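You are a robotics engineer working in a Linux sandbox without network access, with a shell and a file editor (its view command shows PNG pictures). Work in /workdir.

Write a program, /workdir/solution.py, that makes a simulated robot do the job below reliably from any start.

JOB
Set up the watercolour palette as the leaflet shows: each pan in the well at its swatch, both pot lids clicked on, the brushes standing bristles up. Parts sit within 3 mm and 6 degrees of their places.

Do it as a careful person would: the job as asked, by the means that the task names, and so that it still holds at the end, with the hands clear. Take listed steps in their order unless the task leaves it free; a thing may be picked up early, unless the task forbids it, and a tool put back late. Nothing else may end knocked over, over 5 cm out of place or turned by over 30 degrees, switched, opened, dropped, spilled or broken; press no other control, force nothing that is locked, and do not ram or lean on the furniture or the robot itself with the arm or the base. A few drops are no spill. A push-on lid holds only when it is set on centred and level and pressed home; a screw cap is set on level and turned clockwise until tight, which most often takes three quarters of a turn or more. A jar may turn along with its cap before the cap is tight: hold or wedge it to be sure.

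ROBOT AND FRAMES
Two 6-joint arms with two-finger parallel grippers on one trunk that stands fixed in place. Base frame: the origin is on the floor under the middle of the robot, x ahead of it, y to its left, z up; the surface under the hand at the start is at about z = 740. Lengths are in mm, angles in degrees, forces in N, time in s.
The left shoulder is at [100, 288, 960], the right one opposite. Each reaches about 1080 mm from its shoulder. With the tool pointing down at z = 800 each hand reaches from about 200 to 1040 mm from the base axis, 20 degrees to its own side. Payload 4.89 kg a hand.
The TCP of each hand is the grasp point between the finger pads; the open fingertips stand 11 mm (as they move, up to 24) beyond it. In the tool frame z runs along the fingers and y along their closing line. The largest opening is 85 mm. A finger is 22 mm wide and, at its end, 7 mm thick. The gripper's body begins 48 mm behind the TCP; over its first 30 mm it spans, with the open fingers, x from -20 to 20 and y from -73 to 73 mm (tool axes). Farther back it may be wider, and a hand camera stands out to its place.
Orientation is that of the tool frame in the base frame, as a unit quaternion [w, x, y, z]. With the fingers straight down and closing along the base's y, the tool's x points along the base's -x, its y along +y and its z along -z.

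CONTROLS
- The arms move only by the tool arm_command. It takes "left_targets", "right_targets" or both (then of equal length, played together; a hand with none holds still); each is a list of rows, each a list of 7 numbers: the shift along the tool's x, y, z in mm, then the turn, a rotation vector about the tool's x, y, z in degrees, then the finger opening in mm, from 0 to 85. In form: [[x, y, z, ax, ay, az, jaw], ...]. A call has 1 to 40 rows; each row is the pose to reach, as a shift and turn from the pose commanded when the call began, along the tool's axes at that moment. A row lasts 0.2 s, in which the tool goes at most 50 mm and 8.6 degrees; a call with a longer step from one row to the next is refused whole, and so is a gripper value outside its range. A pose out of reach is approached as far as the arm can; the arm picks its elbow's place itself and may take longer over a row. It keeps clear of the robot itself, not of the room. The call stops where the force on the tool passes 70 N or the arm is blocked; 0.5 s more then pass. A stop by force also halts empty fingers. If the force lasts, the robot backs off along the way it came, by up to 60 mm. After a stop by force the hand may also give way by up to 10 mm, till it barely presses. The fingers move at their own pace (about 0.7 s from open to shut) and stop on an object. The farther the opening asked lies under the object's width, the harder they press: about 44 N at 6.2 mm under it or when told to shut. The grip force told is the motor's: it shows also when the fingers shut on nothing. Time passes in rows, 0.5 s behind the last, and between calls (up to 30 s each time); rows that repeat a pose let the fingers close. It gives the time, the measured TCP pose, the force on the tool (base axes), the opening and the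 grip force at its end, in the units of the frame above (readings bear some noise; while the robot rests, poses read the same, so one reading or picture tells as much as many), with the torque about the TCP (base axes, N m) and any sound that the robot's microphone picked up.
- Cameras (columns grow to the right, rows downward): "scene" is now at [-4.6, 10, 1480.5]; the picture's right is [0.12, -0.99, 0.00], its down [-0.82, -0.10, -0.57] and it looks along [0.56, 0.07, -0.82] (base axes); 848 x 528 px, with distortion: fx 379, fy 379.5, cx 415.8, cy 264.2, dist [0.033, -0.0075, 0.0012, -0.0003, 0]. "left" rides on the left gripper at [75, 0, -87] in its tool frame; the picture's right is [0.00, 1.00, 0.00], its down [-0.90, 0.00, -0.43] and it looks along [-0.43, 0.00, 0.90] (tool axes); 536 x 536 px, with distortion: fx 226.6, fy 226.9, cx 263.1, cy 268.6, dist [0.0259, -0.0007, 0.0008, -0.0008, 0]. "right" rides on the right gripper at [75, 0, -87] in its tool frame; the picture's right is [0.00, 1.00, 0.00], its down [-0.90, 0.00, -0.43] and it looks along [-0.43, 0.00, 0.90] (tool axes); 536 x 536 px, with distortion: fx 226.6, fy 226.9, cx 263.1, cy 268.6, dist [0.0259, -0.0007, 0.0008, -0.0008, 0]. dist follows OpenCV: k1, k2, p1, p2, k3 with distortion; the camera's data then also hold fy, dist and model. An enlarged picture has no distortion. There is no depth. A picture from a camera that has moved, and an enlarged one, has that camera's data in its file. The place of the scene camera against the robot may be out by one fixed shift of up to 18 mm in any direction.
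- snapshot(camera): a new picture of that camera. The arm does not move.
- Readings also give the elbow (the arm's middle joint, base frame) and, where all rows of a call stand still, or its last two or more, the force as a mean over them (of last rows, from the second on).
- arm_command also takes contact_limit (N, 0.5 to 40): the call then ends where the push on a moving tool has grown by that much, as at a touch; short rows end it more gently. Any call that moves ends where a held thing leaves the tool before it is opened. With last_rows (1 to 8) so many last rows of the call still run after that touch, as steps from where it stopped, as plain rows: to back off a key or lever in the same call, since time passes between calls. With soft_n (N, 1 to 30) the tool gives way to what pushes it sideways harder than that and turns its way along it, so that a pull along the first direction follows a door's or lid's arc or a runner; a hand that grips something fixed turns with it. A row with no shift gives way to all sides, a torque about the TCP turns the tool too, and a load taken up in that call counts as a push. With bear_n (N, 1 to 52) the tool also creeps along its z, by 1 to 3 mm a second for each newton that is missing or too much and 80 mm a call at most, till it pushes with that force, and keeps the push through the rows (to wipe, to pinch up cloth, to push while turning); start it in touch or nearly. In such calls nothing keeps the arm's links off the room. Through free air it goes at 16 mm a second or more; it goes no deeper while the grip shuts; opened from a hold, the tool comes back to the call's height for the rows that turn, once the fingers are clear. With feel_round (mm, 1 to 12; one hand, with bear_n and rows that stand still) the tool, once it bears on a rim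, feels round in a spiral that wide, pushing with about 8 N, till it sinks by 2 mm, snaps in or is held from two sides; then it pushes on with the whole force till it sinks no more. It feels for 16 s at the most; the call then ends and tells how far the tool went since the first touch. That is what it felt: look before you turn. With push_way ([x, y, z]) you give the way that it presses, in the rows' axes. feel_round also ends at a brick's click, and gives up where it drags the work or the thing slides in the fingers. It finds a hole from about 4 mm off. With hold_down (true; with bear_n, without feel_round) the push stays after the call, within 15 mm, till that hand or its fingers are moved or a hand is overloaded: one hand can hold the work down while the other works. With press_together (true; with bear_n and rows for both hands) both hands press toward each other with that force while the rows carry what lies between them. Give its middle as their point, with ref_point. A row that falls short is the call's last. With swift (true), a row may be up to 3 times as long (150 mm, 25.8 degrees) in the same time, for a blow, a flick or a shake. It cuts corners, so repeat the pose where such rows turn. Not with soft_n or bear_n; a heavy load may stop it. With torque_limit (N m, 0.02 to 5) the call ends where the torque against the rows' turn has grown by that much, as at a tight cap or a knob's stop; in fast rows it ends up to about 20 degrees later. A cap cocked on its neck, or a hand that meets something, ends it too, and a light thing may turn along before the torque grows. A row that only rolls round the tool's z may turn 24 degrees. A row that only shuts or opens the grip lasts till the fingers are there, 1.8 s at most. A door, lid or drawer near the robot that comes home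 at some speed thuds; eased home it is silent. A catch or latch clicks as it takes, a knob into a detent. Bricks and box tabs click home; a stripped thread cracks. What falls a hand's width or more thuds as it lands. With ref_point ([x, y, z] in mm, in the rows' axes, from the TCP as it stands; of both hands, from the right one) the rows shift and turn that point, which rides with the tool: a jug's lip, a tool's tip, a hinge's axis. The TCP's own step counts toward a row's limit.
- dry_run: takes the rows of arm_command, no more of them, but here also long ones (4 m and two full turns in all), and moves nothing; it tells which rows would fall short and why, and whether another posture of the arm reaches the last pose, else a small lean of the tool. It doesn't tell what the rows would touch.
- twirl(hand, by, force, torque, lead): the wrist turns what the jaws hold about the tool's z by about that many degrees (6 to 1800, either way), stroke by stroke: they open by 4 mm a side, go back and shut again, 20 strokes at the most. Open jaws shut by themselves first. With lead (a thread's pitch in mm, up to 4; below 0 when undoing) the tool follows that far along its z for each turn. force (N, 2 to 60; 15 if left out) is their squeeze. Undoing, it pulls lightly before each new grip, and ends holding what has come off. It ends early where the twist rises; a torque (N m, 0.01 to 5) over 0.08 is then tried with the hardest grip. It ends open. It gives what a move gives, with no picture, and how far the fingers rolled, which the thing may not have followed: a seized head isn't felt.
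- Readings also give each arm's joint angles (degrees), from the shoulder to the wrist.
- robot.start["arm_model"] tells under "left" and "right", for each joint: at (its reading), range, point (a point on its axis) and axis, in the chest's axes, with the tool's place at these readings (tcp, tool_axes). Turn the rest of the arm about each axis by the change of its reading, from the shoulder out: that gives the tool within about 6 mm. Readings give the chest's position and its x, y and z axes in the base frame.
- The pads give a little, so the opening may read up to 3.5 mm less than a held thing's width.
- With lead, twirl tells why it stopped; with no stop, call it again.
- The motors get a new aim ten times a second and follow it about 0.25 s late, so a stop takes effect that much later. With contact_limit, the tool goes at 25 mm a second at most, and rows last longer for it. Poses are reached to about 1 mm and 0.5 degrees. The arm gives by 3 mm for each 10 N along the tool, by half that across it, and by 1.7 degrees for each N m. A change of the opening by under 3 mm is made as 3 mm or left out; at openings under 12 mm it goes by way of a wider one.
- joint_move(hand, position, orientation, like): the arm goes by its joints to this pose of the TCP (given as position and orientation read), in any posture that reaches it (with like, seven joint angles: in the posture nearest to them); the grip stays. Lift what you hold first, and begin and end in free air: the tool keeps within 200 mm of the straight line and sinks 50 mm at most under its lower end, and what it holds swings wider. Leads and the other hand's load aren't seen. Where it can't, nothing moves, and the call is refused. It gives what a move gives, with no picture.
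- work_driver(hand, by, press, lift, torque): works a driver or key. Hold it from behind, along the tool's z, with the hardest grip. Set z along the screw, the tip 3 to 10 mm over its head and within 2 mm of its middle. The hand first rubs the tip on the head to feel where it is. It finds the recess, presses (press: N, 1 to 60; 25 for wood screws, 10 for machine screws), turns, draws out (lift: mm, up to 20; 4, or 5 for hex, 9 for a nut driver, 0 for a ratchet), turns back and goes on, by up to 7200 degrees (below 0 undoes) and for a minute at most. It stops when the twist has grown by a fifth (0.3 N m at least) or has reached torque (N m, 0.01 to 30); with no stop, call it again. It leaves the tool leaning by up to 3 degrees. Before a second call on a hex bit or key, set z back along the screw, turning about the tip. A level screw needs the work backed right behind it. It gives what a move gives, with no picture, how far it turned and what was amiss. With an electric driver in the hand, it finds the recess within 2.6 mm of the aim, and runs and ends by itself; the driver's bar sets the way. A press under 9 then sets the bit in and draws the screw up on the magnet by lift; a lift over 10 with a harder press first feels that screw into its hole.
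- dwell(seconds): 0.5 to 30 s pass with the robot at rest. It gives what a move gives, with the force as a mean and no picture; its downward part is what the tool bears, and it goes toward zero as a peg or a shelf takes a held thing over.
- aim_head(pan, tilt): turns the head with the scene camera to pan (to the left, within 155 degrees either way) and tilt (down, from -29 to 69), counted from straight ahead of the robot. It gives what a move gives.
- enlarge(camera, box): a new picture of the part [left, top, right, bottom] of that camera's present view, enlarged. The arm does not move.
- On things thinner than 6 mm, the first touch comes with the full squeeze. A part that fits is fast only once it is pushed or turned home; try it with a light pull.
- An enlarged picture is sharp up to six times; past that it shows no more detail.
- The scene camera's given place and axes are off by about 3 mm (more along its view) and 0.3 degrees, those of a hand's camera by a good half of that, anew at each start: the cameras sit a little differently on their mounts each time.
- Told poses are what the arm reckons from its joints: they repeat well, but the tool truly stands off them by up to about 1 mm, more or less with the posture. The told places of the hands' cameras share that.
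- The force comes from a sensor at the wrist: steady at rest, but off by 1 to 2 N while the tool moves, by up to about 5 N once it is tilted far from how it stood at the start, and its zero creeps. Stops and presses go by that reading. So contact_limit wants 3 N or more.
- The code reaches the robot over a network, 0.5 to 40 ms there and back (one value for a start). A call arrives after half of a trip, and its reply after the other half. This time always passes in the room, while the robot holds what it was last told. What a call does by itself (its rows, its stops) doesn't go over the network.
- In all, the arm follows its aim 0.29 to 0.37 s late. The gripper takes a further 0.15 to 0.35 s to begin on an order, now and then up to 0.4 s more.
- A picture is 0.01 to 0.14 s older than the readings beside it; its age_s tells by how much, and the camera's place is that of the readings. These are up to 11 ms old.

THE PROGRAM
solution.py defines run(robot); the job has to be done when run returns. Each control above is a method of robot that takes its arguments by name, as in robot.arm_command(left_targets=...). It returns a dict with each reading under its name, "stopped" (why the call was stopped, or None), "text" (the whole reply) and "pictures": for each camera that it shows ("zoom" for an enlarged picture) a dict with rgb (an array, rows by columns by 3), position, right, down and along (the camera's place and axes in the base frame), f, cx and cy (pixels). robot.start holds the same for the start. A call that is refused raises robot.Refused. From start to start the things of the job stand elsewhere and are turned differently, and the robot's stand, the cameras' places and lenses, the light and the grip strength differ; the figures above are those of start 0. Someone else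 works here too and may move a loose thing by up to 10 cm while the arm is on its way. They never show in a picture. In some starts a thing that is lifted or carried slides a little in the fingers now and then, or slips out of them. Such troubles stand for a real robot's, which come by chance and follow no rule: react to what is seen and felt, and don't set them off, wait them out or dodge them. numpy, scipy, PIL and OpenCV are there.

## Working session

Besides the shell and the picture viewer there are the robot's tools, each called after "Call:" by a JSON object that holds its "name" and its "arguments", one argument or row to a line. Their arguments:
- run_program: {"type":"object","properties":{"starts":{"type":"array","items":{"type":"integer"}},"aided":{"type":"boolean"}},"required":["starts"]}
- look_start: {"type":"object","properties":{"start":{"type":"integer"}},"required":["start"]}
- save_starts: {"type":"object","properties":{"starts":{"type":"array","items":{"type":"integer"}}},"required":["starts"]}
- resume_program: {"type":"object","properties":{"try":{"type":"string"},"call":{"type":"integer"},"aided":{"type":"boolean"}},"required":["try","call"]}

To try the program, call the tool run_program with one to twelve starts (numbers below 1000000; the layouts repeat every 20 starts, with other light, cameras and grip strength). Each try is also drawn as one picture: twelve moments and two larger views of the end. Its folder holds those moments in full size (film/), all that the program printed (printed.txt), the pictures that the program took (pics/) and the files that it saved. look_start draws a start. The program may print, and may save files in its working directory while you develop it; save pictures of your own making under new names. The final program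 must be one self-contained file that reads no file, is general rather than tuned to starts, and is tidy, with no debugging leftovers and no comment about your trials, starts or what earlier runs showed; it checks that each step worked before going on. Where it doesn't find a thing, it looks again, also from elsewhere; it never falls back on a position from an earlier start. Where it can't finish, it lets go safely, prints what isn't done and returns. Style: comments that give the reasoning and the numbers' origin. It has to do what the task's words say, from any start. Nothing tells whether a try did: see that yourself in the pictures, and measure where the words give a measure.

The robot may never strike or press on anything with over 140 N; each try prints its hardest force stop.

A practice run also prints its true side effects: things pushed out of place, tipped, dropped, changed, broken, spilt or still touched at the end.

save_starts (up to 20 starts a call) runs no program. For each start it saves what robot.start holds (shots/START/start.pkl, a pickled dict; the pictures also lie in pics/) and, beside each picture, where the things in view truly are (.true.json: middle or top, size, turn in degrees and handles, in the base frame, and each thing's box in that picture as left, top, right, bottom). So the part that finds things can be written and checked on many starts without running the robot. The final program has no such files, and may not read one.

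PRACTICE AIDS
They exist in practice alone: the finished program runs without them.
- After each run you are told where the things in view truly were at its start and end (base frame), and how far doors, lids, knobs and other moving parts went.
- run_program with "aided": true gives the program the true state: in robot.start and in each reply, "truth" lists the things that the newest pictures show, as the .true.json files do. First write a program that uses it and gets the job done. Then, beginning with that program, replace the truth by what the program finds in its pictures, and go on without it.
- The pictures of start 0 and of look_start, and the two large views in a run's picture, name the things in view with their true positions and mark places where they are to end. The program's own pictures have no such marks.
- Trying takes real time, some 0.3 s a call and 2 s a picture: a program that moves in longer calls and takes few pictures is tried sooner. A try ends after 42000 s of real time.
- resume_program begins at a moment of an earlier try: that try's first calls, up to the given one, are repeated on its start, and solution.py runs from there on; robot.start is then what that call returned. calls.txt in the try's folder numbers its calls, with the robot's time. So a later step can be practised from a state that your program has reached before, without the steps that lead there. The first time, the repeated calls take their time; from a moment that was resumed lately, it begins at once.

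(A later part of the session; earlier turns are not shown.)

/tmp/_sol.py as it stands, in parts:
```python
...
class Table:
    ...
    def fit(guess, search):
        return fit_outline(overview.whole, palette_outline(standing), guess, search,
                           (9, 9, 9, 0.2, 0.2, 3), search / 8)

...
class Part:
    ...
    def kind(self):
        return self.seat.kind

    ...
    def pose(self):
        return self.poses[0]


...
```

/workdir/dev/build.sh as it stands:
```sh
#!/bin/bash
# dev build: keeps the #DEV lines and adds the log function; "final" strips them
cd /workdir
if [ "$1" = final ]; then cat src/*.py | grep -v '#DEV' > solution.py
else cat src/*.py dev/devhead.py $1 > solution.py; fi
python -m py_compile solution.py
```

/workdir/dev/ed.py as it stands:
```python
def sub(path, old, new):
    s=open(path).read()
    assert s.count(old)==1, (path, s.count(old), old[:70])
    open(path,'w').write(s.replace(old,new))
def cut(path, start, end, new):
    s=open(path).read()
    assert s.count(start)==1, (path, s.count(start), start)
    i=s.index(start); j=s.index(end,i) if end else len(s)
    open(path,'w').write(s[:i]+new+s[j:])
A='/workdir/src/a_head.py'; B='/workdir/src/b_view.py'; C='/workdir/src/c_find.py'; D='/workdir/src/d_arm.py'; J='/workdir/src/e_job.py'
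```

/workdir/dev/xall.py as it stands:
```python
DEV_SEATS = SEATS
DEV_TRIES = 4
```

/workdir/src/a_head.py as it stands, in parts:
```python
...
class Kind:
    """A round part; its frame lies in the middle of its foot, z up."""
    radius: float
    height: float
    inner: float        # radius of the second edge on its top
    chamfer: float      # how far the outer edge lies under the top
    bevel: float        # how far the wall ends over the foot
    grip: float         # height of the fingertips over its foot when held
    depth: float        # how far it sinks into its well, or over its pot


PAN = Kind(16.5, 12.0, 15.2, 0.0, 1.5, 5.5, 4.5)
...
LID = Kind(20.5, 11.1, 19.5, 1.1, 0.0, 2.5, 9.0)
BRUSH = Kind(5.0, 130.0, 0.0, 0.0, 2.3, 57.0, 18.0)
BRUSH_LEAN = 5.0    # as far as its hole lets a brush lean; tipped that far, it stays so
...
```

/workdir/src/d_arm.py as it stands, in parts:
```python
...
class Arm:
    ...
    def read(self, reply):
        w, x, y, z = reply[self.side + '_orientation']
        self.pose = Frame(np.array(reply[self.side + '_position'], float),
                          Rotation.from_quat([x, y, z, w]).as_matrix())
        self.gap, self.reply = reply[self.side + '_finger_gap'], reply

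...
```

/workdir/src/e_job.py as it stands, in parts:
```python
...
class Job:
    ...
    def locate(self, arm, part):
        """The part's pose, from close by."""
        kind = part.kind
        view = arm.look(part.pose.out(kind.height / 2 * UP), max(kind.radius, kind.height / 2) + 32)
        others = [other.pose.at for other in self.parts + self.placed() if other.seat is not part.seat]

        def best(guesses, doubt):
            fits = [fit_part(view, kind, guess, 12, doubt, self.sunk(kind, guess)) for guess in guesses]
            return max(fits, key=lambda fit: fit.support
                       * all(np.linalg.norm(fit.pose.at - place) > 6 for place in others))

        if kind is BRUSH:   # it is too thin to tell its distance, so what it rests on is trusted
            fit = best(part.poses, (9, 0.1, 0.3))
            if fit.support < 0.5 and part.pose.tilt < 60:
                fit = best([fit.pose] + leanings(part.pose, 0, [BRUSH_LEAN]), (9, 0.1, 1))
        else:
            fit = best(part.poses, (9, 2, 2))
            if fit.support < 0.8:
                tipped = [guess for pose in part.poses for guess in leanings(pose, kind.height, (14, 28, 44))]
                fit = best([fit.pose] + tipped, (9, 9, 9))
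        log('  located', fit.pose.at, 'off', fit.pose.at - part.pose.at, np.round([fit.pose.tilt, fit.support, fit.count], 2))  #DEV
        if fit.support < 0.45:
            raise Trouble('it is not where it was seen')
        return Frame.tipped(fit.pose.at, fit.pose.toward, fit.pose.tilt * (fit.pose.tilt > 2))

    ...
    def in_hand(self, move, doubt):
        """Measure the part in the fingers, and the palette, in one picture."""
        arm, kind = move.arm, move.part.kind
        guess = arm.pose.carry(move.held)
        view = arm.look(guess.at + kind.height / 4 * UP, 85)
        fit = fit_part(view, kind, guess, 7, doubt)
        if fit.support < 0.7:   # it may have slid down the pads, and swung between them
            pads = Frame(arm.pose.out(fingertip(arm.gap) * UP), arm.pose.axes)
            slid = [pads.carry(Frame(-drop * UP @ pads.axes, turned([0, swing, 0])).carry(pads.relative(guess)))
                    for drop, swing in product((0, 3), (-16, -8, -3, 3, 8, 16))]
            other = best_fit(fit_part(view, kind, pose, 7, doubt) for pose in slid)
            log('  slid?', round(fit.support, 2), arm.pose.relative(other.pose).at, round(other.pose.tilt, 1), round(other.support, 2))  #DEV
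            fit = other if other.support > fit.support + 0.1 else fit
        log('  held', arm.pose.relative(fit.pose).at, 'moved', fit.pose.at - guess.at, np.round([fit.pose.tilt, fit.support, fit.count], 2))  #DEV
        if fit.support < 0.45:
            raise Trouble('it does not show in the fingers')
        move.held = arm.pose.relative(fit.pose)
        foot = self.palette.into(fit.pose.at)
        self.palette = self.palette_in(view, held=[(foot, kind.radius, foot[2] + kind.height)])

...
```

```bash
cd /workdir && for s in 9 4; do echo "### $s"; grep -E "^==|lowered|check|truth|TROUBLE|slid|SHORT" runs/020_start$s/log.txt | cut -c1-150; done
```

```text
### 9
== red brush 18.0 35
  lowered [-0.13  0.3   1.46] [-0.03  0.2   1.46] [1.8, -0.8, 3.0]
  check [-0.03  0.02 -0.  ] [   0.54 -102.35    0.77   81.  ]
== blue brush 18.0 83
  lowered [-0.24  0.74  1.44] [-0.11  0.48  1.43] [1.7, 0.1, 2.9]
  check [ 0.01  0.04 -0.  ] [  3.61 -61.     0.74  81.  ]
  lowered [-0.23  0.07  0.62] [-0.13 -0.13  0.62] [1.0, 0.0, 3.5]
  check [-0.09  0.02 -0.  ] [  1.03 114.59   0.81  81.  ]
== red brush 18.0 143
  check [-0.    0.06 -0.  ] [  0.21 138.54   0.81  81.  ]
== again red brush 131.9
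  lowered [-0.25  0.13 -0.69] [-0.25  0.03 -0.69] [1.4, -1.3, 2.3]
  check [-0.03 -0.06 -0.  ] [  0.91 122.05   0.88  81.  ]
  check [-0.03 -0.05 -0.  ] [  0.9  122.85   0.88  81.  ]
  truth left []
== again blue brush 162.2
  lowered [0.1  0.3  0.84] [0.1  0.3  0.94] [0.8, 0.7, 2.8]
  check [ 0.04  0.05 -0.  ] [   0.55 -158.73    0.72   81.  ]
  check [ 0.02  0.06 -0.  ] [   0.51 -158.27    0.73   81.  ]
  truth left []
== again red brush 192.5
  lowered [ 0.23  0.56 -1.03] [ 0.23  0.46 -1.02] [1.3, -0.6, 2.3]
  check [ 0.14  0.12 -0.  ] [  0.21 101.88   0.9   81.  ]
  check [ 0.1   0.07 -0.  ] [ 0.24 95.04  0.89 82.  ]
  truth left []
== again blue brush 222.5
  lowered [-0.18  0.31 -1.29] [-0.18  0.41 -1.29] [1.0, 0.7, 3.2]
  check [-0.17  0.08 -0.  ] [ 2.98 93.8   0.84 81.  ]
  check [-0.17  0.09 -0.  ] [ 3.01 93.42  0.84 81.  ]
  truth left []
== again red brush 252.9
  lowered [-0.04  0.24  0.95] [-0.04  0.14  0.95] [1.7, -0.7, 2.5]
  check [ 0.05 -0.04 -0.  ] [  1.08 -64.77   0.91  81.  ]
  check [ 0.02 -0.06 -0.  ] [  1.08 -63.36   0.91  81.  ]
  truth left []
== again blue brush 284.3
  lowered [-0.01  0.29 -1.19] [-0.01  0.39 -0.59] [0.9, 0.4, 3.8]
  check [-0.05  0.09 -0.  ] [ 0.44 96.53  0.78 81.  ]
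  check [-0.08  0.1  -0.  ] [ 0.44 89.69  0.75 81.  ]
  truth left []
== again red brush 315.9
  lowered [-0.33 -0.3   2.1 ] [-0.23 -0.4   2.2 ] [1.7, -0.6, 2.8]
  check [ 0.07 -0.02 -0.  ] [  2.55 170.07   0.88  81.  ]
  check [ 0.06 -0.03 -0.  ] [  2.55 170.11   0.86  81.  ]
  truth left []
== again blue brush 346.0
  lowered [0.18 0.67 0.44] [0.09 0.57 0.44] [0.5, 0.8, 3.3]
  check [0.05 0.02 0.  ] [ 0.75 15.17  0.68 81.  ]
  check [0.03 0.04 0.  ] [ 0.77 16.34  0.68 81.  ]
  truth left []
== again red brush 376.3
  slid? 0.67 [36.77 -0.49 69.18] 7.8 0.93
  lowered [-0.08 -0.11 21.52] [-0.28 -0.47 20.83] [2.9, -0.6, 3.3]
  slid? 0.66 [34.92 -0.26 74.82] 3.3 0.81
  lowered [0.05 0.3  1.09] [0.47 0.24 0.11] [2.2, -0.5, 2.9]
  check [ 0.13  0.16 -0.  ] [  0.43 154.14   0.85  81.  ]
  check [ 0.13  0.18 -0.  ] [  1.11 159.84   0.84  81.  ]
  truth left []
== again blue brush 412.8
  slid? 0.69 [32.24  0.13 73.76] 3.0 0.82
  lowered [ 0.13 -0.73 19.68] [ 0.03 -0.53 19.68] [0.8, 0.4, 3.3]
  lowered [0.29 0.4  1.46] [ 0.06 -0.06  1.55] [1.4, 0.4, 3.1]
  check [0.01 0.08 0.  ] [  0.4  -42.75   0.76  81.  ]
  check [ 0.02  0.05 -0.  ] [  0.37 -38.93   0.78  81.  ]
  truth left []
== again red brush 449.5
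  lowered [-0.42  0.24 -1.38] [-0.6   0.28 -1.19] [2.3, -0.7, 3.4]
  check [ 0.09  0.1  -0.  ] [  0.12 -57.94   0.84  81.  ]
  check [ 0.09  0.05 -0.  ] [  0.71 137.6    0.78  81.  ]
  truth left []
== again blue brush 479.7
  lowered [ 0.14  0.63 -1.29] [-0.2   0.47 -0.9 ] [1.0, 0.4, 3.2]
  check [-0.05  0.06 -0.  ] [   0.16 -113.17    0.75   81.  ]
  check [-0.01  0.04 -0.  ] [   0.16 -122.79    0.75   81.  ]
  truth left []
== again red brush 509.5
  lowered [ 0.47  0.05 -0.88] [ 0.44  0.01 -0.89] [2.4, -0.6, 3.4]
  check [-0.12 -0.12 -0.  ] [ 2.53 -4.94  0.76 81.  ]
  check [ 0.07  0.08 -0.  ] [ 0.95 96.02  0.78 81.  ]
  truth left []
== again blue brush 538.3
  lowered [ 0.18  0.53 -0.29] [ 0.05  0.47 -0.2 ] [0.7, 0.6, 3.3]
  check [ 0.04  0.05 -0.  ] [  0.31 -78.8    0.75  81.  ]
  check [ 0.04  0.05 -0.  ] [  0.3  -77.51   0.77  81.  ]
  truth left []
### 4
== red brush 17.8 34
  lowered [-0.6   0.49  1.26] [-0.59  0.29  1.26] [-0.7, -0.2, 3.4]
  check [-0.36 -0.17  0.  ] [  4.82 -43.57   0.75  81.  ]
  lowered [0.3  0.38 0.16] [0.25 0.68 0.16] [-0.1, 0.8, 2.6]
  check [ 0.    0.04 -0.  ] [ 0.58 83.35  0.8  81.  ]
== blue brush 17.8 111
  lowered [0.2  0.76 1.72] [-0.42  0.48  1.81] [-0.5, 0.9, 3.4]
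  check [0.05 0.07 0.  ] [  1.39 102.6    0.88  81.  ]
== red brush 17.8 148
  check [-0.07  0.09 -0.  ] [ 0.16 75.22  0.8  81.  ]
== again red brush 137.3
  lowered [ 0.31  0.33 -0.55] [ 0.31  0.17 -0.46] [-0.4, 0.8, 2.5]
  check [-0.05  0.1  -0.  ] [ 0.34 13.05  0.95 81.  ]
  check [-0.07  0.12 -0.  ] [ 0.36  7.95  0.92 81.  ]
  truth right []
== again blue brush 137.3
  lowered [-0.15  0.07 21.09] [ 0.02 -0.3  21.08] [0.3, 0.5, 3.4]
  lowered [-0.08  0.15  0.95] [-0.11  0.19  0.98] [-0.1, 0.4, 3.2]
  check [-0.35 -0.19 -0.  ] [ 0.1  47.72  0.78 81.  ]
  check [-0.37 -0.21 -0.  ] [ 0.11 45.92  0.79 81.  ]
  truth right []
== again red brush 137.3
  lowered [-0.69  0.21 -0.67] [-0.81  0.3  -0.26] [-0.8, -0.5, 1.7]
  check [-0.13  0.18 -0.  ] [   1.21 -179.28    0.94   81.  ]
  check [-0.24  0.3  -0.  ] [   1.11 -174.45    0.98   81.  ]
  truth right []
== again blue brush 137.3
  lowered [-0.25  0.75  0.3 ] [0.04 0.42 0.29] [0.2, 0.1, 3.6]
  check [-0.13 -0.1  -0.  ] [ 1.47 35.17  0.85 81.  ]
  check [-0.13 -0.11 -0.  ] [ 1.13 37.45  0.89 81.  ]
  truth right []
== again red brush 137.3
  lowered [0.11 0.25 1.44] [-0.2   0.56  1.66] [1.6, -0.3, 2.3]
  check [-0.13  0.14 -0.  ] [   0.58 -144.21    0.9    82.  ]
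  check [-0.15  0.17 -0.  ] [   0.97 -138.87    0.93   82.  ]
  truth right []
== again blue brush 137.3
  lowered [ 0.45 -0.52 -0.03] [ 0.35 -0.53 -0.03] [-0.3, 0.6, 2.2]
  check [-0.28 -0.14 -0.  ] [ 0.39 99.33  0.81 81.  ]
  check [-0.28 -0.14 -0.  ] [  0.39 100.09   0.81  81.  ]
  truth right []
== again red brush 137.3
  lowered [-0.19  0.11  0.83] [-0.46  0.24  0.95] [0.0, 0.0, 1.5]
  check [-0.1   0.11 -0.  ] [ 0.73 27.65  0.99 81.  ]
  check [-0.16  0.18 -0.  ] [ 0.76 22.43  0.91 81.  ]
  truth right []
== again blue brush 137.3
  lowered [0.07 0.03 1.26] [0.17 0.04 1.26] [-0.7, 0.3, 3.9]
  check [-0.13 -0.11  0.  ] [ 0.25 -7.42  0.88 81.  ]
  check [-0.16 -0.14  0.  ] [ 0.26 -6.88  0.9  81.  ]
  truth right []
== again red brush 137.3
  lowered [-0.4   0.52 -2.25] [-0.12  0.31 -1.45] [-0.2, 0.6, 3.9]
  check [-0.11  0.18 -0.  ] [ 0.89 11.22  0.94 81.  ]
  check [-0.11  0.16 -0.  ] [ 0.89 12.48  0.93 81.  ]
  truth right []
== again blue brush 137.3
  lowered [-0.42  0.02  0.31] [-0.41 -0.08  0.41] [-0.6, 0.8, 4.0]
  check [-0.35 -0.15 -0.  ] [  0.16 121.58   0.79  81.  ]
  check [-0.31 -0.13 -0.  ] [  0.16 128.98   0.8   81.  ]
  truth right []
== again red brush 137.3
  lowered [-0.06  0.5  -2.34] [ 0.36  0.33 -0.74] [0.0, 0.3, 1.9]
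  check [-0.14  0.21 -0.  ] [ 0.72 93.93  0.89 81.  ]
  check [-0.12  0.22  0.  ] [ 0.58 88.    0.91 81.  ]
  truth right []
== again blue brush 137.3
  lowered [-0.16  0.11  0.98] [ 0.15 -0.09  0.97] [-0.5, 0.6, 4.0]
  check [-0.36 -0.21 -0.  ] [  0.22 -32.77   0.83  81.  ]
  check [-0.38 -0.23 -0.  ] [  0.24 -28.45   0.87  81.  ]
  truth right []
== again red brush 137.3
  lowered [-0.52  0.69 -0.87] [-0.76  0.55 -0.74] [0.8, 0.3, 2.1]
  check [-0.13  0.18 -0.  ] [  0.74 144.56   0.86  81.  ]
  check [-0.14  0.21 -0.  ] [  0.71 146.18   0.88  81.  ]
  truth right []
== again blue brush 137.3
  lowered [ 0.2   0.33 -0.06] [ 0.11  0.52 -0.05] [0.0, 0.9, 1.7]
  check [-0.09 -0.09  0.  ] [ 0.24 48.12  0.87 81.  ]
  check [-0.1  -0.09  0.  ] [ 0.25 48.29  0.86 81.  ]
  truth right []
```

```bash
cd /workdir && python - <<'E'
exec(open('/workdir/dev/ed.py').read())
sub(A,"""    depth: float        # how far it sinks into its well, or over its pot
""","""    depth: float        # how far it sinks into its well, or over its pot
    plain: float = 0.8  # the share of its outline that shows when a fit is beyond doubt
""")
sub(A,"BRUSH = Kind(5.0, 130.0, 0.0, 0.0, 2.3, 57.0, 18.0)","BRUSH = Kind(5.0, 130.0, 0.0, 0.0, 2.3, 57.0, 18.0, 0.5)     # gloss blurs its edges")
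sub(J,"if fit.support < 0.5 and part.pose.tilt < 60:","if fit.support < kind.plain and part.pose.tilt < 60:")
sub(J,"            if fit.support < 0.8:\n","            if fit.support < kind.plain:\n")
sub(J,"        if fit.support < 0.7:   # it may","        if fit.support < kind.plain:    # it may")
E
dev/build.sh dev/xall.py
```

```text
(no output)
```

Call:
{"name": "run_program", "arguments": {
  "starts": [10,11,12,13,14,15]
}}

```text
start 10: the program ran to its end; ended at 1100 s after 818 calls; force stops 0; side effects: none; picture: runs/021_start10/film.png
truly, at the start (base frame, mm): wooden palette middle [590.0, 123.0, 751.0], turned -90.0 degrees; deep white pan middle [430.0, 499.0, 746.0], turned 103.0 degrees; deep silver pan middle [431.0, 171.0, 746.0], turned 115.0 degrees; deep gold pan middle [420.0, 323.0, 746.0], turned -61.0 degrees; deep copper pan middle [695.0, 347.0, 746.0], turned -156.0 degrees; deep bronze pan middle [412.0, 19.0, 746.0], turned -13.0 degrees; deep red pan middle [521.0, 380.0, 746.0], turned -75.0 degrees; deep pink pan middle [415.0, 246.0, 746.0], turned -13.0 degrees; deep purple pan middle [518.0, 310.0, 746.0], turned -90.0 degrees; deep blue pan middle [412.0, 80.0, 746.0], turned 23.0 degrees; deep teal pan middle [487.0, 451.0, 746.0], turned -103.0 degrees; deep green pan middle [415.0, 387.0, 746.0], turned 141.0 degrees; deep black pan middle [755.0, 441.0, 746.0], turned 95.0 degrees; steel water pot middle [603.0, -133.0, 757.0], turned -73.0 degrees; steel water pot middle [536.0, -93.0, 757.0], turned -66.0 degrees; mixing dish middle [380.0, -48.0, 748.0], turned 120.0 degrees
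truly, at the end (base frame, mm): wooden palette middle [590.0, 123.0, 751.0], turned -90.0 degrees; deep white pan middle [649.0, 245.0, 763.0], turned 43.0 degrees; deep silver pan middle [649.0, 198.0, 763.0], turned 55.0 degrees; deep gold pan middle [649.0, 149.0, 763.0], turned -43.0 degrees; deep copper pan middle [649.0, 101.0, 763.0], turned 132.0 degrees; deep bronze pan middle [612.0, 210.0, 768.0], turned 57.0 degrees; deep red pan middle [568.0, 314.0, 746.0], turned -51.0 degrees; deep pink pan middle [595.0, 149.0, 763.0], turned -13.0 degrees; deep purple pan middle [595.0, 101.0, 763.0], turned -67.0 degrees; deep blue pan middle [540.0, 245.0, 763.0], turned 22.0 degrees; deep teal pan middle [541.0, 197.0, 763.0], turned -80.0 degrees; deep green pan middle [541.0, 149.0, 763.0], turned 120.0 degrees; deep black pan middle [540.0, 101.0, 763.0], turned -145.0 degrees; steel water pot middle [644.0, 50.0, 774.0], turned -27.0 degrees; steel water pot middle [645.0, -1.0, 774.0], turned -102.0 degrees; mixing dish middle [550.0, 45.0, 765.0], turned 120.0 degrees
bronze pan: the left arm was stopped: stopped in row 15 (left hand): the held thing left the tool; the commanded pose is now the measured one
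bronze pan: it is not where it was seen
bronze pan: it is not where it was seen
bronze pan: it is not where it was seen
bronze pan: it is not where it was seen
bronze pan: it is not where it was seen
red pan: the left arm fell short
between parts: the left arm fell short
red pan: the left arm fell short
between parts: the left arm fell short
red pan: the left arm fell short
between parts: the left arm fell short
red pan: the left arm was stopped: stopped in row 13 (left hand): the held thing left the tool; the commanded pose is now the measured one
red pan: it was not found
red pan: it was not found
green pan: the fingers did not close on it
inner lid: the left arm fell short
inner lid: the right arm fell short
inner lid: the right arm fell short
between parts: the right arm fell short
inner lid: the right arm fell short
inner lid: the right arm fell short
between parts: the right arm fell short
inner lid: the right arm fell short
not done: ['bronze pan', 'red pan', 'inner lid']

start 11: the program ran to its end; ended at 961 s after 701 calls; force stops 0; side effects: none; picture: runs/021_start11/film.png
truly, at the start (base frame, mm): wooden palette middle [759.0, 177.0, 751.0], turned 95.0 degrees; deep white pan middle [670.0, 454.0, 746.0], turned 145.0 degrees; deep silver pan middle [555.0, 161.0, 746.0], turned -68.0 degrees; deep gold pan middle [525.0, 419.0, 746.0], turned 126.0 degrees; deep copper pan middle [780.0, 376.0, 746.0], turned 4.0 degrees; deep bronze pan middle [625.0, 225.0, 746.0], turned -77.0 degrees; deep red pan middle [757.0, 485.0, 746.0], turned -92.0 degrees; deep pink pan middle [523.0, 252.0, 746.0], turned 116.0 degrees; deep purple pan middle [834.0, 381.0, 746.0], turned -73.0 degrees; deep blue pan middle [598.0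, 89.0, 746.0], turned -108.0 degrees; deep teal pan middle [595.0, 357.0, 746.0], turned -71.0 degrees; deep green pan middle [594.0, 476.0, 746.0], turned 57.0 degrees; deep black pan middle [735.0, 429.0, 746.0], turned 4.0 degrees; steel water pot middle [908.0, -94.0, 757.0], turned 167.0 degrees; steel water pot middle [723.0, -80.0, 757.0], turned -122.0 degrees; mixing dish middle [792.0, -24.0, 748.0], turned 178.0 degrees
truly, at the end (base frame, mm): wooden palette middle [760.0, 177.0, 751.0], turned 95.0 degrees; deep white pan middle [712.0, 51.0, 763.0], turned 145.0 degrees; deep silver pan middle [708.0, 98.0, 763.0], turned -128.0 degrees; deep gold pan middle [704.0, 146.0, 763.0], turned 54.0 degrees; deep copper pan middle [700.0, 194.0, 763.0], turned 28.0 degrees; deep bronze pan middle [766.0, 55.0, 763.0], turned -76.0 degrees; deep red pan middle [762.0, 103.0, 763.0], turned -93.0 degrees; deep pink pan middle [758.0, 150.0, 763.0], turned 68.0 degrees; deep purple pan middle [754.0, 198.0, 763.0], turned -145.0 degrees; deep blue pan middle [819.0, 59.0, 763.0], turned -96.0 degrees; deep teal pan middle [816.0, 107.0, 763.0], turned -131.0 degrees; deep green pan middle [812.0, 155.0, 763.0], turned 56.0 degrees; deep black pan middle [808.0, 203.0, 763.0], turned -56.0 degrees; steel water pot middle [696.0, 295.0, 774.0], turned -120.0 degrees; steel water pot middle [699.0, 245.0, 774.0], turned -158.0 degrees; mixing dish middle [793.0, 258.0, 765.0], turned -170.0 degrees
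white pan: the fingers did not close on it
between parts: the right arm fell short
inner lid: the left arm fell short
inner lid: the left arm fell short
inner lid: the left arm fell short
inner lid: the left arm fell short
inner lid: the left arm fell short
inner lid: the left arm fell short
outer lid: the left arm fell short
outer lid: the left arm fell short
outer lid: the left arm fell short
outer lid: the left arm fell short
outer lid: the left arm fell short
outer lid: the left arm fell short
not done: ['inner lid', 'outer lid']

start 12: the program ran to its end; ended at 1103 s after 807 calls; force stops 0; side effects: none; picture: runs/021_start12/film.png
truly, at the start (base frame, mm): wooden palette middle [667.0, 176.0, 751.0], turned -91.0 degrees; deep white pan middle [466.0, 365.0, 746.0], turned -22.0 degrees; deep silver pan middle [500.0, 300.0, 746.0], turned -93.0 degrees; deep gold pan middle [407.0, 326.0, 746.0], turned -101.0 degrees; deep copper pan middle [722.0, 405.0, 746.0], turned -90.0 degrees; deep bronze pan middle [518.0, 169.0, 746.0], turned 58.0 degrees; deep red pan middle [569.0, 432.0, 746.0], turned -87.0 degrees; deep pink pan middle [422.0, 222.0, 746.0], turned -176.0 degrees; deep purple pan middle [629.0, 385.0, 746.0], turned -120.0 degrees; deep blue pan middle [424.0, 104.0, 746.0], turned 69.0 degrees; deep teal pan middle [573.0, 361.0, 746.0], turned -87.0 degrees; deep green pan middle [431.0, 470.0, 746.0], turned -135.0 degrees; deep black pan middle [548.0, 519.0, 746.0], turned -32.0 degrees; steel water pot middle [697.0, -59.0, 757.0], turned 54.0 degrees; steel water pot middle [572.0, -22.0, 757.0], turned -105.0 degrees; mixing dish middle [412.0, -94.0, 748.0], turned -50.0 degrees
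truly, at the end (base frame, mm): wooden palette middle [667.0, 176.0, 751.0], turned -91.0 degrees; deep white pan middle [728.0, 296.0, 763.0], turned -22.0 degrees; deep silver pan middle [727.0, 249.0, 763.0], turned -165.0 degrees; deep gold pan middle [726.0, 201.0, 763.0], turned -41.0 degrees; deep copper pan middle [725.0, 153.0, 763.0], turned -31.0 degrees; deep bronze pan middle [674.0, 298.0, 763.0], turned 70.0 degrees; deep red pan middle [673.0, 250.0, 763.0], turned -51.0 degrees; deep pink pan middle [672.0, 202.0, 763.0], turned -117.0 degrees; deep purple pan middle [671.0, 154.0, 763.0], turned -84.0 degrees; deep blue pan middle [620.0, 299.0, 763.0], turned 93.0 degrees; deep teal pan middle [619.0, 252.0, 763.0], turned -99.0 degrees; deep green pan middle [618.0, 204.0, 763.0], turned -111.0 degrees; deep black pan middle [617.0, 155.0, 763.0], turned 124.0 degrees; steel water pot middle [718.0, 51.0, 774.0], turned 90.0 degrees; steel water pot middle [719.0, 102.0, 774.0], turned -116.0 degrees; mixing dish middle [625.0, 99.0, 765.0], turned -50.0 degrees
inner lid: the right arm fell short
inner lid: the left arm fell short
inner lid: the left arm fell short
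inner lid: the left arm fell short
inner lid: the left arm fell short
inner lid: the left arm fell short
outer lid: the left arm fell short
outer lid: the left arm fell short
outer lid: the left arm fell short
outer lid: the left arm fell short
outer lid: the left arm fell short
outer lid: the left arm fell short
outer pot: it is no longer in its place
outer pot: it is not where it was seen
outer pot: it is not where it was seen
outer pot: it is not where it was seen
outer pot: it is not where it was seen
outer pot: it is not where it was seen
not done: ['outer pot', 'inner lid', 'outer lid']

start 13: the program ran to its end; ended at 916 s after 664 calls; force stops 0; side effects: none; picture: runs/021_start13/film.png
truly, at the start (base frame, mm): wooden palette middle [740.0, 173.0, 751.0], turned -90.0 degrees; deep white pan middle [659.0, 494.0, 746.0], turned -57.0 degrees; deep silver pan middle [588.0, 243.0, 746.0], turned -135.0 degrees; deep gold pan middle [578.0, 393.0, 746.0], turned 42.0 degrees; deep copper pan middle [813.0, 391.0, 746.0], turned -87.0 degrees; deep bronze pan middle [600.0, 15.0, 746.0], turned -77.0 degrees; deep red pan middle [798.0, 489.0, 746.0], turned -149.0 degrees; deep pink pan middle [550.0, 307.0, 746.0], turned -28.0 degrees; deep purple pan middle [717.0, 388.0, 746.0], turned -19.0 degrees; deep blue pan middle [575.0, 178.0, 746.0], turned 110.0 degrees; deep teal pan middle [655.0, 383.0, 746.0], turned -118.0 degrees; deep green pan middle [557.0, 483.0, 746.0], turned 56.0 degrees; deep black pan middle [888.0, 494.0, 746.0], turned 68.0 degrees; steel water pot middle [842.0, -59.0, 757.0], turned 10.0 degrees; steel water pot middle [736.0, -16.0, 757.0], turned 3.0 degrees; mixing dish middle [508.0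, -54.0, 748.0], turned 178.0 degrees
truly, at the end (base frame, mm): wooden palette middle [741.0, 173.0, 751.0], turned -90.0 degrees; deep white pan middle [799.0, 295.0, 763.0], turned -93.0 degrees; deep silver pan middle [798.0, 247.0, 763.0], turned -87.0 degrees; deep gold pan middle [799.0, 199.0, 763.0], turned 102.0 degrees; deep copper pan middle [799.0, 151.0, 763.0], turned -82.0 degrees; deep bronze pan middle [744.0, 295.0, 763.0], turned -52.0 degrees; deep red pan middle [745.0, 246.0, 763.0], turned 116.0 degrees; deep pink pan middle [745.0, 198.0, 763.0], turned -76.0 degrees; deep purple pan middle [745.0, 151.0, 763.0], turned -78.0 degrees; deep blue pan middle [691.0, 295.0, 763.0], turned 122.0 degrees; deep teal pan middle [691.0, 247.0, 763.0], turned -82.0 degrees; deep green pan middle [691.0, 199.0, 763.0], turned -39.0 degrees; deep black pan middle [690.0, 150.0, 763.0], turned 80.0 degrees; steel water pot middle [794.0, 49.0, 774.0], turned 70.0 degrees; steel water pot middle [794.0, 100.0, 774.0], turned -10.0 degrees; mixing dish middle [700.0, 95.0, 765.0], turned 178.0 degrees
copper pan: it is not where it was seen
between parts: the right arm fell short
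inner lid: the left arm fell short
inner lid: the left arm fell short
inner lid: the left arm fell short
inner lid: the left arm fell short
inner lid: the left arm fell short
inner lid: the left arm fell short
outer lid: the right arm fell short
outer lid: the left arm fell short
outer lid: the left arm fell short
outer lid: the left arm fell short
outer lid: the left arm fell short
outer lid: the left arm fell short
red brush: the left arm fell short
not done: ['inner lid', 'outer lid']

start 14: the program ran to its end; ended at 938 s after 669 calls; force stops 0; side effects: none; picture: runs/021_start14/film.png
truly, at the start (base frame, mm): wooden palette middle [744.0, 145.0, 751.0], turned -90.0 degrees; deep white pan middle [612.0, 456.0, 746.0], turned -92.0 degrees; deep silver pan middle [599.0, 194.0, 746.0], turned 44.0 degrees; deep gold pan middle [493.0, 371.0, 746.0], turned -13.0 degrees; deep copper pan middle [799.0, 333.0, 746.0], turned -90.0 degrees; deep bronze pan middle [544.0, 22.0, 746.0], turned 169.0 degrees; deep red pan middle [695.0, 415.0, 746.0], turned -88.0 degrees; deep pink pan middle [524.0, 237.0, 746.0], turned 162.0 degrees; deep purple pan middle [722.0, 359.0, 746.0], turned -101.0 degrees; deep blue pan middle [527.0, 93.0, 746.0], turned -169.0 degrees; deep teal pan middle [618.0, 278.0, 746.0], turned -150.0 degrees; deep green pan middle [655.0, 350.0, 746.0], turned -154.0 degrees; deep black pan middle [862.0, 418.0, 746.0], turned -88.0 degrees; steel water pot middle [775.0, -73.0, 757.0], turned 11.0 degrees; steel water pot middle [700.0, -87.0, 757.0], turned -166.0 degrees; mixing dish middle [613.0, -64.0, 748.0], turned -75.0 degrees
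truly, at the end (base frame, mm): wooden palette middle [745.0, 145.0, 751.0], turned -89.0 degrees; deep white pan middle [802.0, 267.0, 763.0], turned -175.0 degrees; deep silver pan middle [802.0, 219.0, 763.0], turned -16.0 degrees; deep gold pan middle [803.0, 171.0, 763.0], turned 47.0 degrees; deep copper pan middle [804.0, 123.0, 763.0], turned -42.0 degrees; deep bronze pan middle [748.0, 267.0, 763.0], turned -179.0 degrees; deep red pan middle [749.0, 219.0, 763.0], turned -40.0 degrees; deep pink pan middle [749.0, 171.0, 763.0], turned 114.0 degrees; deep purple pan middle [749.0, 123.0, 763.0], turned -161.0 degrees; deep blue pan middle [694.0, 266.0, 763.0], turned -157.0 degrees; deep teal pan middle [694.0, 218.0, 763.0], turned 162.0 degrees; deep green pan middle [695.0, 170.0, 763.0], turned 146.0 degrees; deep black pan middle [696.0, 122.0, 763.0], turned -51.0 degrees; steel water pot middle [800.0, 21.0, 774.0], turned 71.0 degrees; steel water pot middle [801.0, 72.0, 774.0], turned 145.0 degrees; mixing dish middle [706.0, 66.0, 765.0], turned -75.0 degrees
copper pan: it is not where it was seen
between parts: the left arm fell short
inner lid: the right arm fell short
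inner lid: the left arm fell short
inner lid: the left arm fell short
inner lid: the left arm fell short
inner lid: the left arm fell short
between parts: the left arm fell short
inner lid: the left arm fell short
outer lid: the right arm fell short
outer lid: the left arm fell short
outer lid: the left arm fell short
between parts: the left arm fell short
outer lid: the left arm fell short
between parts: the left arm fell short
outer lid: the left arm fell short
outer lid: the left arm fell short
not done: ['inner lid', 'outer lid']

start 15: the program ran to its end; ended at 1008 s after 784 calls; force stops 0; side effects: none; picture: runs/021_start15/film.png
truly, at the start (base frame, mm): wooden palette middle [577.0, 179.0, 751.0], turned -93.0 degrees; deep white pan middle [540.0, 550.0, 746.0], turned -117.0 degrees; deep silver pan middle [360.0, 267.0, 746.0], turned 171.0 degrees; deep gold pan middle [370.0, 402.0, 746.0], turned -41.0 degrees; deep copper pan middle [676.0, 387.0, 746.0], turned -93.0 degrees; deep bronze pan middle [407.0, 93.0, 746.0], turned 81.0 degrees; deep red pan middle [564.0, 484.0, 746.0], turned -66.0 degrees; deep pink pan middle [438.0, 228.0, 746.0], turned -162.0 degrees; deep purple pan middle [436.0, 305.0, 746.0], turned 96.0 degrees; deep blue pan middle [365.0, 150.0, 746.0], turned -149.0 degrees; deep teal pan middle [518.0, 387.0, 746.0], turned -78.0 degrees; deep green pan middle [396.0, 493.0, 746.0], turned 116.0 degrees; deep black pan middle [578.0, 423.0, 746.0], turned 57.0 degrees; steel water pot middle [666.0, -30.0, 757.0], turned 0.0 degrees; steel water pot middle [555.0, -48.0, 757.0], turned 103.0 degrees; mixing dish middle [409.0, -22.0, 748.0], turned 179.0 degrees
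truly, at the end (base frame, mm): wooden palette middle [578.0, 178.0, 751.0], turned -93.0 degrees; deep white pan middle [643.0, 297.0, 763.0], turned -165.0 degrees; deep silver pan middle [641.0, 249.0, 763.0], turned -117.0 degrees; deep gold pan middle [638.0, 202.0, 763.0], turned 8.0 degrees; deep copper pan middle [635.0, 154.0, 763.0], turned -44.0 degrees; deep bronze pan middle [589.0, 300.0, 763.0], turned 104.0 degrees; deep red pan middle [587.0, 252.0, 763.0], turned -174.0 degrees; deep pink pan middle [584.0, 204.0, 763.0], turned -102.0 degrees; deep purple pan middle [581.0, 157.0, 763.0], turned 145.0 degrees; deep blue pan middle [535.0, 303.0, 763.0], turned -125.0 degrees; deep teal pan middle [533.0, 255.0, 763.0], turned -42.0 degrees; deep green pan middle [530.0, 207.0, 763.0], turned 129.0 degrees; deep black pan middle [528.0, 159.0, 763.0], turned 93.0 degrees; steel water pot middle [625.0, 52.0, 774.0], turned 35.0 degrees; steel water pot middle [628.0, 103.0, 774.0], turned 139.0 degrees; mixing dish middle [534.0, 103.0, 765.0], turned 166.0 degrees
inner lid: the left arm fell short
inner lid: the left arm fell short
inner lid: the left arm fell short
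inner lid: the left arm fell short
inner lid: the left arm fell short
inner lid: the left arm fell short
outer lid: the right arm fell short
outer lid: the left arm fell short
outer lid: the left arm fell short
outer lid: the left arm fell short
outer lid: the left arm fell short
outer lid: the left arm fell short
between parts: the left arm fell short
outer pot: it is no longer in its place
outer pot: it is not where it was seen
outer pot: it is not where it was seen
outer pot: it is not where it was seen
outer pot: it is not where it was seen
outer pot: it is not where it was seen
not done: ['outer pot', 'inner lid', 'outer lid']
```

```bash
cd /workdir && awk '/^== inner lid/{n++} n>=1 && n<=2' runs/021_start12/log.txt | grep -vE "^brush cost|^cost|^survey" | cut -c1-200 | head -60; echo ......; grep -h "SHORT" runs/021_start*/log.txt | cut -c1-40 | tr '\n' ';'
```

```text
== inner lid 431.8 498
plan right lean 0 yaw [12. 48.] cost 2.02 from [ 746.93 -134.18  740.  ] 0 to [718.67 102.04 782.5 ]
  route 3 z 1150 925 least 77.3 ends 68.1
  located [ 749.17 -134.53  739.74] off [ 2.23 -0.35 -0.26] [ 0.08  0.94 97.  ]
  down [-0.07 -0.87 -0.  ] False
  gripped 40.3 31.9 [-0.2, 0.1, 1.0]
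  route 3 z 827 829 least 57.3 ends 24.2
  held [ 0.07 -0.46 24.84] moved [ 0.1  -0.57 -0.17] [ 1.    0.85 80.  ]
  palette [666.69 176.29 762.21] [-91.27   0.06   1.    81.  ]
  lowered [0.34 0.61 3.14] [0.04 0.61 7.94] [-0.2, -0.3, 0.7]
  palette [666.65 176.59 762.02] [-91.25   0.04   0.99 102.  ]
  check [-0.18  0.34  1.61] [  0.13 125.44   0.94  97.  ]
   touch [0.26 0.4  0.61] [-0.3, 0.1, 2.0] 
   15 [0.04 0.34 0.21] [-1.5, -0.3, 8.0] 
  REPLY 505.9 snap None [719.6 102.5 817.7] 0.0
   27 [ 0.    0.51 -0.99] [-2.9, -1.9, 12.5] snap
  SHORT [ 0.19 -0.29 -6.28] force: [0.1, 0.2, 0.5]
right_moment: [-0.02, -0.01, -0.01]
right_finger_gap: 0.0
right_finger_force: 27.1
right_joint angles: [29.1, 57.7, 0.0, 50.5, 107.8, 89.7, -18.6]
right_elbow: [371.0, -239.0, 1186.9]
right joints allow a turn about the tool's z of: [190.0, -150.0]
chest position: [-0.1, -0.1, 960.0]
chest axes: [[1.0, 0.0, 0.0], [0.0, 1.0, 0.0], [0.0, 0.0, 1.0]]
head pan, tilt: [10.6, 53.1]
TROUBLE the right arm fell short
  route 3 z 925 1150 least 50.2 ends 2.5
== inner lid 431.8 561
plan left lean 0 yaw [-48.] cost 1.18 from [718.74 102.5  782.5 ] 0 to None
  route 3 z 1150 925 least 87.7 ends 69.8
  palette [667.29 176.16 762.42] [-91.26   0.18   1.    97.  ]
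  check [0.28 0.65 0.23] [  0.27 164.87   0.87  97.  ]
   touch [ 1.1  -0.83  1.21] [-0.3, -0.1, 2.2] 
   15 [ 1.4  -0.62  1.02] [-0.9, 0.4, 5.8] 
   27 [ 1.41 -0.48  0.92] [-2.0, -0.8, 12.1] 
   39 [ 1.49 -0.61  0.82] [-1.0, -0.7, 15.6] 
   50 [ 1.49 -0.51  0.62] [-2.3, -0.2, 21.7] 
  SHORT [-0.71  0.28 -9.  ] _force: [-0.2, 0.2, 0.8]
right_moment: [-0.01, -0.05, 0.0]
right_finger_gap: 0.0
right_finger_force: 26.5
right_joint angles: [-16.2, -28.1, 0.0, 109.7, 81.3, 90.1, -16.4]
right_elbow: [-130.9, -356.9, 1335.0]
left joints allow a turn about the tool's z of: [140.0, -200.0]
chest position: [0.1, 0.1, 959.9]
chest axes: [[1.0, 0.0, 0.0], [0.0, 1.0, 0.0], [0.0, 0.0, 1.0]]
head pan, tilt: [10.6, 53.1]
TROUBLE the left arm fell short
  route 3 z 925 1150 least 87.8 ends 3.2
......
  SHORT [ 1.17 -0.11  7.18] -0.3, 0.1];  SHORT [-1.23  0.29 -7.63] 0.2, -0.3, -;  SHORT [ 0.36 -0.7   6.86]  0.0, 0.0];  SHORT [-0.37  0.16 -6.04] 0.2, 0.0, -0;  SHORT [ 0.77 -0.62  6.65] .2, 0.0];  SHORT [-2.01  0.04 -5.06] 2, -0.1];  SHORT [-0.05  0.23 -4.2 ] _force: [0.1;  SHORT [-0.49  0.47 -9.3 ] tact_force: ;  SHORT [-0.05 -0.17 -8.8 ] ct_force: [0;  SHORT [ 2.3 -1.9 -1.2] 0.2, 0.1, 0.3];  SHORT [-0.63  0.1  -9.4 ] act_force: [;  SHORT [-1.55 -0.33 -9.1 ] tact_force: ;  SHORT [ 2.  -1.8 -1.4] e: [0.2, 0.1, 0;  SHORT [-1.12 -0.31 -9.1 ] tact_force: ;  SHORT [ 0.4 -0.6 -3. ] 0.2, 0.8, -0.4];  SHORT [ 0.26 -0.1  -5.4 ] orce: [1.0, ;  SHORT [-0.6  -0.36 -8.6 ] orce: [0.3, ;  SHORT [-0.52 -0.29 -8.62] _force: [0.0;  SHORT [-1.1   0.22 -9.  ] rce: [-0.2, ;  SHORT [-0.96 -0.02 -9.02] force: [0.6,;  SHORT [-0.48 -0.28 -8.7 ] _force: [-0.;  SHORT [-0.18 -0.26 -4.1 ] t_force: [0.;  SHORT [-0.51 -0.05 -7.6 ] _force: [0.3;  SHORT [-0.76  0.14 -8.1 ] _force: [0.3;  SHORT [-0.73 -0.59 -8.3 ] ct_force: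 [-;  SHORT [-0.7  -0.21 -7.8 ] force: [-0.3;  SHORT [-0.85  0.03 -8.7 ] rce: [-0.3, ;  SHORT [ 0.19 -0.29 -6.28] force: [0.1,;  SHORT [-0.71  0.28 -9.  ] _force: [-0.;  SHORT [-0.68  0.25 -9.1 ] orce: [-0.4,;  SHORT [-0.55  0.45 -9.18] force: [-0.3;  SHORT [-0.64  0.55 -9.08] orce: [-0.4,;  SHORT [-0.48  0.57 -9.2 ] t_force: [-0;  SHORT [-0.82  0.54 -5.98] force: [0.0,;  SHORT [-0.4   0.29 -9.17] force: [-0.5;  SHORT [-0.21  0.43 -9.17] ce: [-0.5, 0;  SHORT [-0.83  0.31 -8.97] force: [-0.2;  SHORT [-0.12 -0.08 -9.48] rce: [-0.4, ;  SHORT [-0.51  0.23 -9.48] ce: [-0.6, 0;  SHORT [ 1.6 -2.2 -2.2] .2, 0.6, -0.5];  SHORT [-0.34  0.21 -7.27] orce: [0.3, ;  SHORT [-0.41  0.01 -8.9 ] 4, -0.7, -0.;  SHORT [ 0.12 -0.06 -9.  ] [0.4, 0.1, 0;  SHORT [-0.3   0.43 -9.2 ] 0.1, -0.2, -;  SHORT [ 0.2   0.42 -9.1 ] .2, -0.6, -0;  SHORT [-0.23  0.11 -9.28] 0.2, -0.3, -;  SHORT [-0.58 -0.5  -7.85] t_force: [0.;  SHORT [ 0.02  0.15 -9.38] .9, -0.7, -0;  SHORT [-0.53  1.38 -2.66] rce: [0.4, -;  SHORT [ 0.16  0.33 -9.48] 0.5, -0.6, -;  SHORT [-1.07  0.09 -2.96] .3, -0.5, -0;  SHORT [ 0.27  0.03 -9.38] 0.9, -1.0, -;  SHORT [-1.38 -0.65 -2.85] .4, -0.8];  SHORT [-0.4  1.7 -3.2] .0, 1.1, -0.6];  SHORT [-0.53 -0.09 -3.65] t_force: [-0;  SHORT [-0.26  0.06 -9.4 ] .9, 1.1, -0.;  SHORT [ 0.15  0.3  -9.3 ] -0.1, 0.7, -;  SHORT [-0.25  0.31 -9.1 ] 0.1, 0.9, -0;  SHORT [-0.16 -0.07 -9.1 ] -0.3, 0.6, -;  SHORT [-0.5  0.8 -3.1] 7, -0.7];  SHORT [ 1.    3.17 -2.16] rce: [-0.2, ;  SHORT [ 0.01 -0.23 -7.75] _force: [-0.;  SHORT [-0.12 -0.15 -9.3 ] 0.9, 0.4, -0;  SHORT [ 0.07 -0.09 -9.38] 1.3, 0.6, -0;  SHORT [-1.  -1.4 -2.6] 5, -0.9];  SHORT [-0.09 -0.25 -9.3 ] [0.0, 0.6, -;  SHORT [-1.1 -2.3 -2. ] 0.6, 1.5, -0.8];  SHORT [ 0.52  0.16 -9.38] [-1.3, 0.8, ;  SHORT [ 0.23 -0.01 -9.38] -0.5, 0.9, -;  SHORT [ 0.18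  0.21 -3.4 ] rce: [-0.2, ;  SHORT [ 0.07  0.07 -7.52] orce: [-0.1,;  SHORT [-0.97 -0.38 -7.6 ] rce: [-0.4, ;  SHORT [-0.33  0.19 -8.2 ] rce: [-0.3, ;  SHORT [-0.56  0.43 -7.7 ] orce: [-0.8,;  SHORT [-0.77  0.33 -8.  ] orce: [-0.4,;  SHORT [-0.4  -0.13 -5.17] force: [-0.4;  SHORT [-1.18  0.54 -8.58] rce: [-0.5, ;  SHORT [-0.53  0.41 -8.78] rce: [-0.4, ;  SHORT [-0.96  0.57 -8.7 ] ce: [-0.4, -;  SHORT [-0.84  0.59 -8.5 ] orce: [-0.2,;  SHORT [-0.91  0.29 -8.6 ] rce: [-0.2, ;  SHORT [ 1.3  2.3 -1.8] 0.4, 0.1, 0.5];
```

```bash
cd /workdir && awk '/^== bronze pan/{p=1} /^== pink pan/{p=0} p' runs/021_start10/log.txt | grep -E "^==|plan|located|TROUBLE|SHORT|REPLY|route|held|gripped|check|^cost" | cut -c1-190 | head -90
```

```text
== bronze pan 134.8 152
plan left lean 0 yaw [-60. -12.] cost 0.73 from [412.  19. 740.] 0 to [595.03 244.51 757.5 ]
  route 3 z 1150 925 least 39.8 ends 39.8
  located [411.85  18.14 740.26] off [-0.15 -0.86  0.26] [  0.14   0.97 163.  ]
  gripped 32.8 28.8 [0.7, 0.1, 0.1]
  route 3 z 810 810 least 77.0 ends 24.1
  REPLY 151.1 None stopped in row 15 (left hand): the held thing left the tool; the commanded pose is now the measured one [594.  245.2 809.9] 26.0
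TROUBLE the left arm was stopped: stopped in row 15 (left hand): the held thing left the tool; the commanded pose is now the measured one
  route 3 z 925 1150 least 39.9 ends 39.9
cost [0.55 0.17 0.1  0.13 0.14 0.14 0.15 0.15 0.14 0.17 0.17 0.12 0.14]
cost [0.53]
== bronze pan 167.8 182
plan left lean 0 yaw [-24. -12.] cost 0.68 from [638.29   4.06 762.  ] 0 to [594.92 244.49 757.5 ]
  route 3 z 1150 925 least 39.7 ends 39.7
  located [635.77   2.28 767.22] off [-2.52 -1.78  5.22] [  0.22   0.44 162.  ]
TROUBLE it is not where it was seen
  route 3 z 925 1150 least 39.9 ends 39.9
cost [0.55 0.17 0.1  0.13 0.15 0.14 0.15 0.15 0.17 0.17 0.17 0.12 0.14]
cost [0.54]
== bronze pan 190.4 214
plan left lean 0 yaw [-24. -12.] cost 0.68 from [638.3    4.07 762.  ] 0 to [594.94 244.51 757.5 ]
  route 3 z 1150 925 least 40.0 ends 40.0
  located [636.1    2.31 767.41] off [-2.2  -1.75  5.41] [  0.25   0.45 162.  ]
plan left lean 0 yaw [-27. -12.] cost 0.68 from [636.1    2.31 767.41] 0 to [594.94 244.51 757.5 ]
  route 3 z 925 925 least 176.7 ends 122.5
  located [635.82   2.47 767.62] off [-0.28  0.16  0.22] [  0.13   0.45 163.  ]
TROUBLE it is not where it was seen
  route 3 z 925 1150 least 39.9 ends 39.9
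cost [0.55 0.17 0.1  0.12 0.14 0.14 0.14 0.14 0.17 0.17 0.18 0.12 0.15]
cost [0.54]
== bronze pan 217.6 248
plan left lean 0 yaw [-24. -12.] cost 0.68 from [638.37   4.04 762.  ] 0 to [594.85 244.51 757.5 ]
  route 3 z 1150 925 least 40.1 ends 40.1
  located [635.92   2.26 767.25] off [-2.45 -1.78  5.25] [  0.12   0.45 162.  ]
TROUBLE it is not where it was seen
  route 3 z 925 1150 least 39.9 ends 39.9
cost [0.55 0.17 0.1  0.12 0.15 0.14 0.15 0.15 0.13 0.17 0.17 0.12 0.15]
cost [0.55]
== bronze pan 239.7 275
plan left lean 0 yaw [-24. -12.] cost 0.68 from [642.11   5.05 762.  ] 0 to [594.85 244.51 757.5 ]
  route 3 z 1150 925 least 40.0 ends 40.0
  located [636.46   2.76 767.25] off [-5.64 -2.28  5.25] [  0.26   0.45 163.  ]
TROUBLE it is not where it was seen
  route 3 z 925 1150 least 39.9 ends 39.9
cost [0.55 0.17 0.1  0.12 0.15 0.14 0.15 0.15 0.14 0.17 0.17 0.12 0.14]
cost [0.52]
== bronze pan 262.0 301
plan left lean 0 yaw [-24. -12.] cost 0.68 from [642.14   5.97 762.  ] 0 to [594.92 244.51 757.5 ]
  route 3 z 1150 925 least 39.7 ends 39.7
  located [636.54   2.8  767.07] off [-5.61 -3.17  5.07] [  0.21   0.45 163.  ]
TROUBLE it is not where it was seen
  route 3 z 925 1150 least 39.9 ends 39.9
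cost [0.55 0.17 0.1  0.12 0.15 0.14 0.15 0.14 0.17 0.17 0.17 0.11 0.15]
== red pan 275.7 319
plan left lean 0 yaw [12. -0.] cost 0.61 from [523. 380. 740.] 0 to [594.57 196.51 757.5 ]
  route 3 z 1150 925 least 19.8 ends 19.8
  located [520.9  379.88 740.18] off [-2.1  -0.12  0.18] [  0.16   0.96 163.  ]
  gripped 32.8 28.2 [-0.5, 0.1, 0.6]
  route 3 z 810 810 least 20.0 ends 20.0
  held [ 0.36 -0.11 28.59] moved [ 0.15 -0.11 -0.17] [  2.11   0.82 140.  ]
  SHORT [ 1.17 -0.11  7.18] -0.3, 0.1]
TROUBLE the left arm fell short
  route 3 z 810 810 least 16.9 ends 16.9
  SHORT [-1.23  0.29 -7.63] 0.2, -0.3, -0.1]
TROUBLE the left arm fell short
  route 3 z 810 810 least 16.6 ends 16.6
  route 3 z 925 1150 least 16.3 ends 16.3
cost [0.17 0.16 0.1  0.13 0.15 0.14 0.14 0.15 0.13 0.17 0.17 0.12 0.14]
== red pan 309.6 348
plan left lean 0 yaw [48. 36.] cost 2.28 from [523. 380. 740.] 0 to [594.73 196.51 757.5 ]
  route 3 z 1150 925 least 19.8 ends 19.8
  located [521.29 379.92 740.25] off [-1.71 -0.08  0.25] [  0.15   1.   162.  ]
  gripped 32.8 27.5 [0.0, -0.5, 0.6]
  route 3 z 810 810 least 20.0 ends 20.0
  held [ 0.21  0.2  28.51] moved [-0.24  0.08 -0.06] [  0.74   0.86 142.  ]
  SHORT [ 0.36 -0.7   6.86]  0.0, 0.0]
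TROUBLE the left arm fell short
  route 3 z 811 811 least 20.7 ends -1.3
  SHORT [-0.37  0.16 -6.04] 0.2, 0.0, -0.1]
TROUBLE the left arm fell short
  route 3 z 811 811 least 20.7 ends 20.7
  route 3 z 925 1150 least 20.3 ends 20.3
cost [0.15 0.17 0.1  0.13 0.15 0.14 0.14 0.14 0.14 0.17 0.17 0.12 0.14]
== red pan 343.9 382
plan left lean 0 yaw [-24.  36.] cost 2.07 from [524. 380. 740.] 0 to [594.61 196.51 757.5 ]
  route 3 z 1150 925 least 19.7 ends 19.7
  located [522.03 380.09 740.39] off [-1.97  0.09  0.39] [  0.12   0.96 162.  ]
  gripped 32.8 28.2 [0.2, 0.7, 0.4]
  route 3 z 810 810 least 19.9 ends 19.9
  held [ 0.2   0.06 28.63] moved [-0.26 -0.11 -0.32] [  0.84   0.86 141.  ]
```

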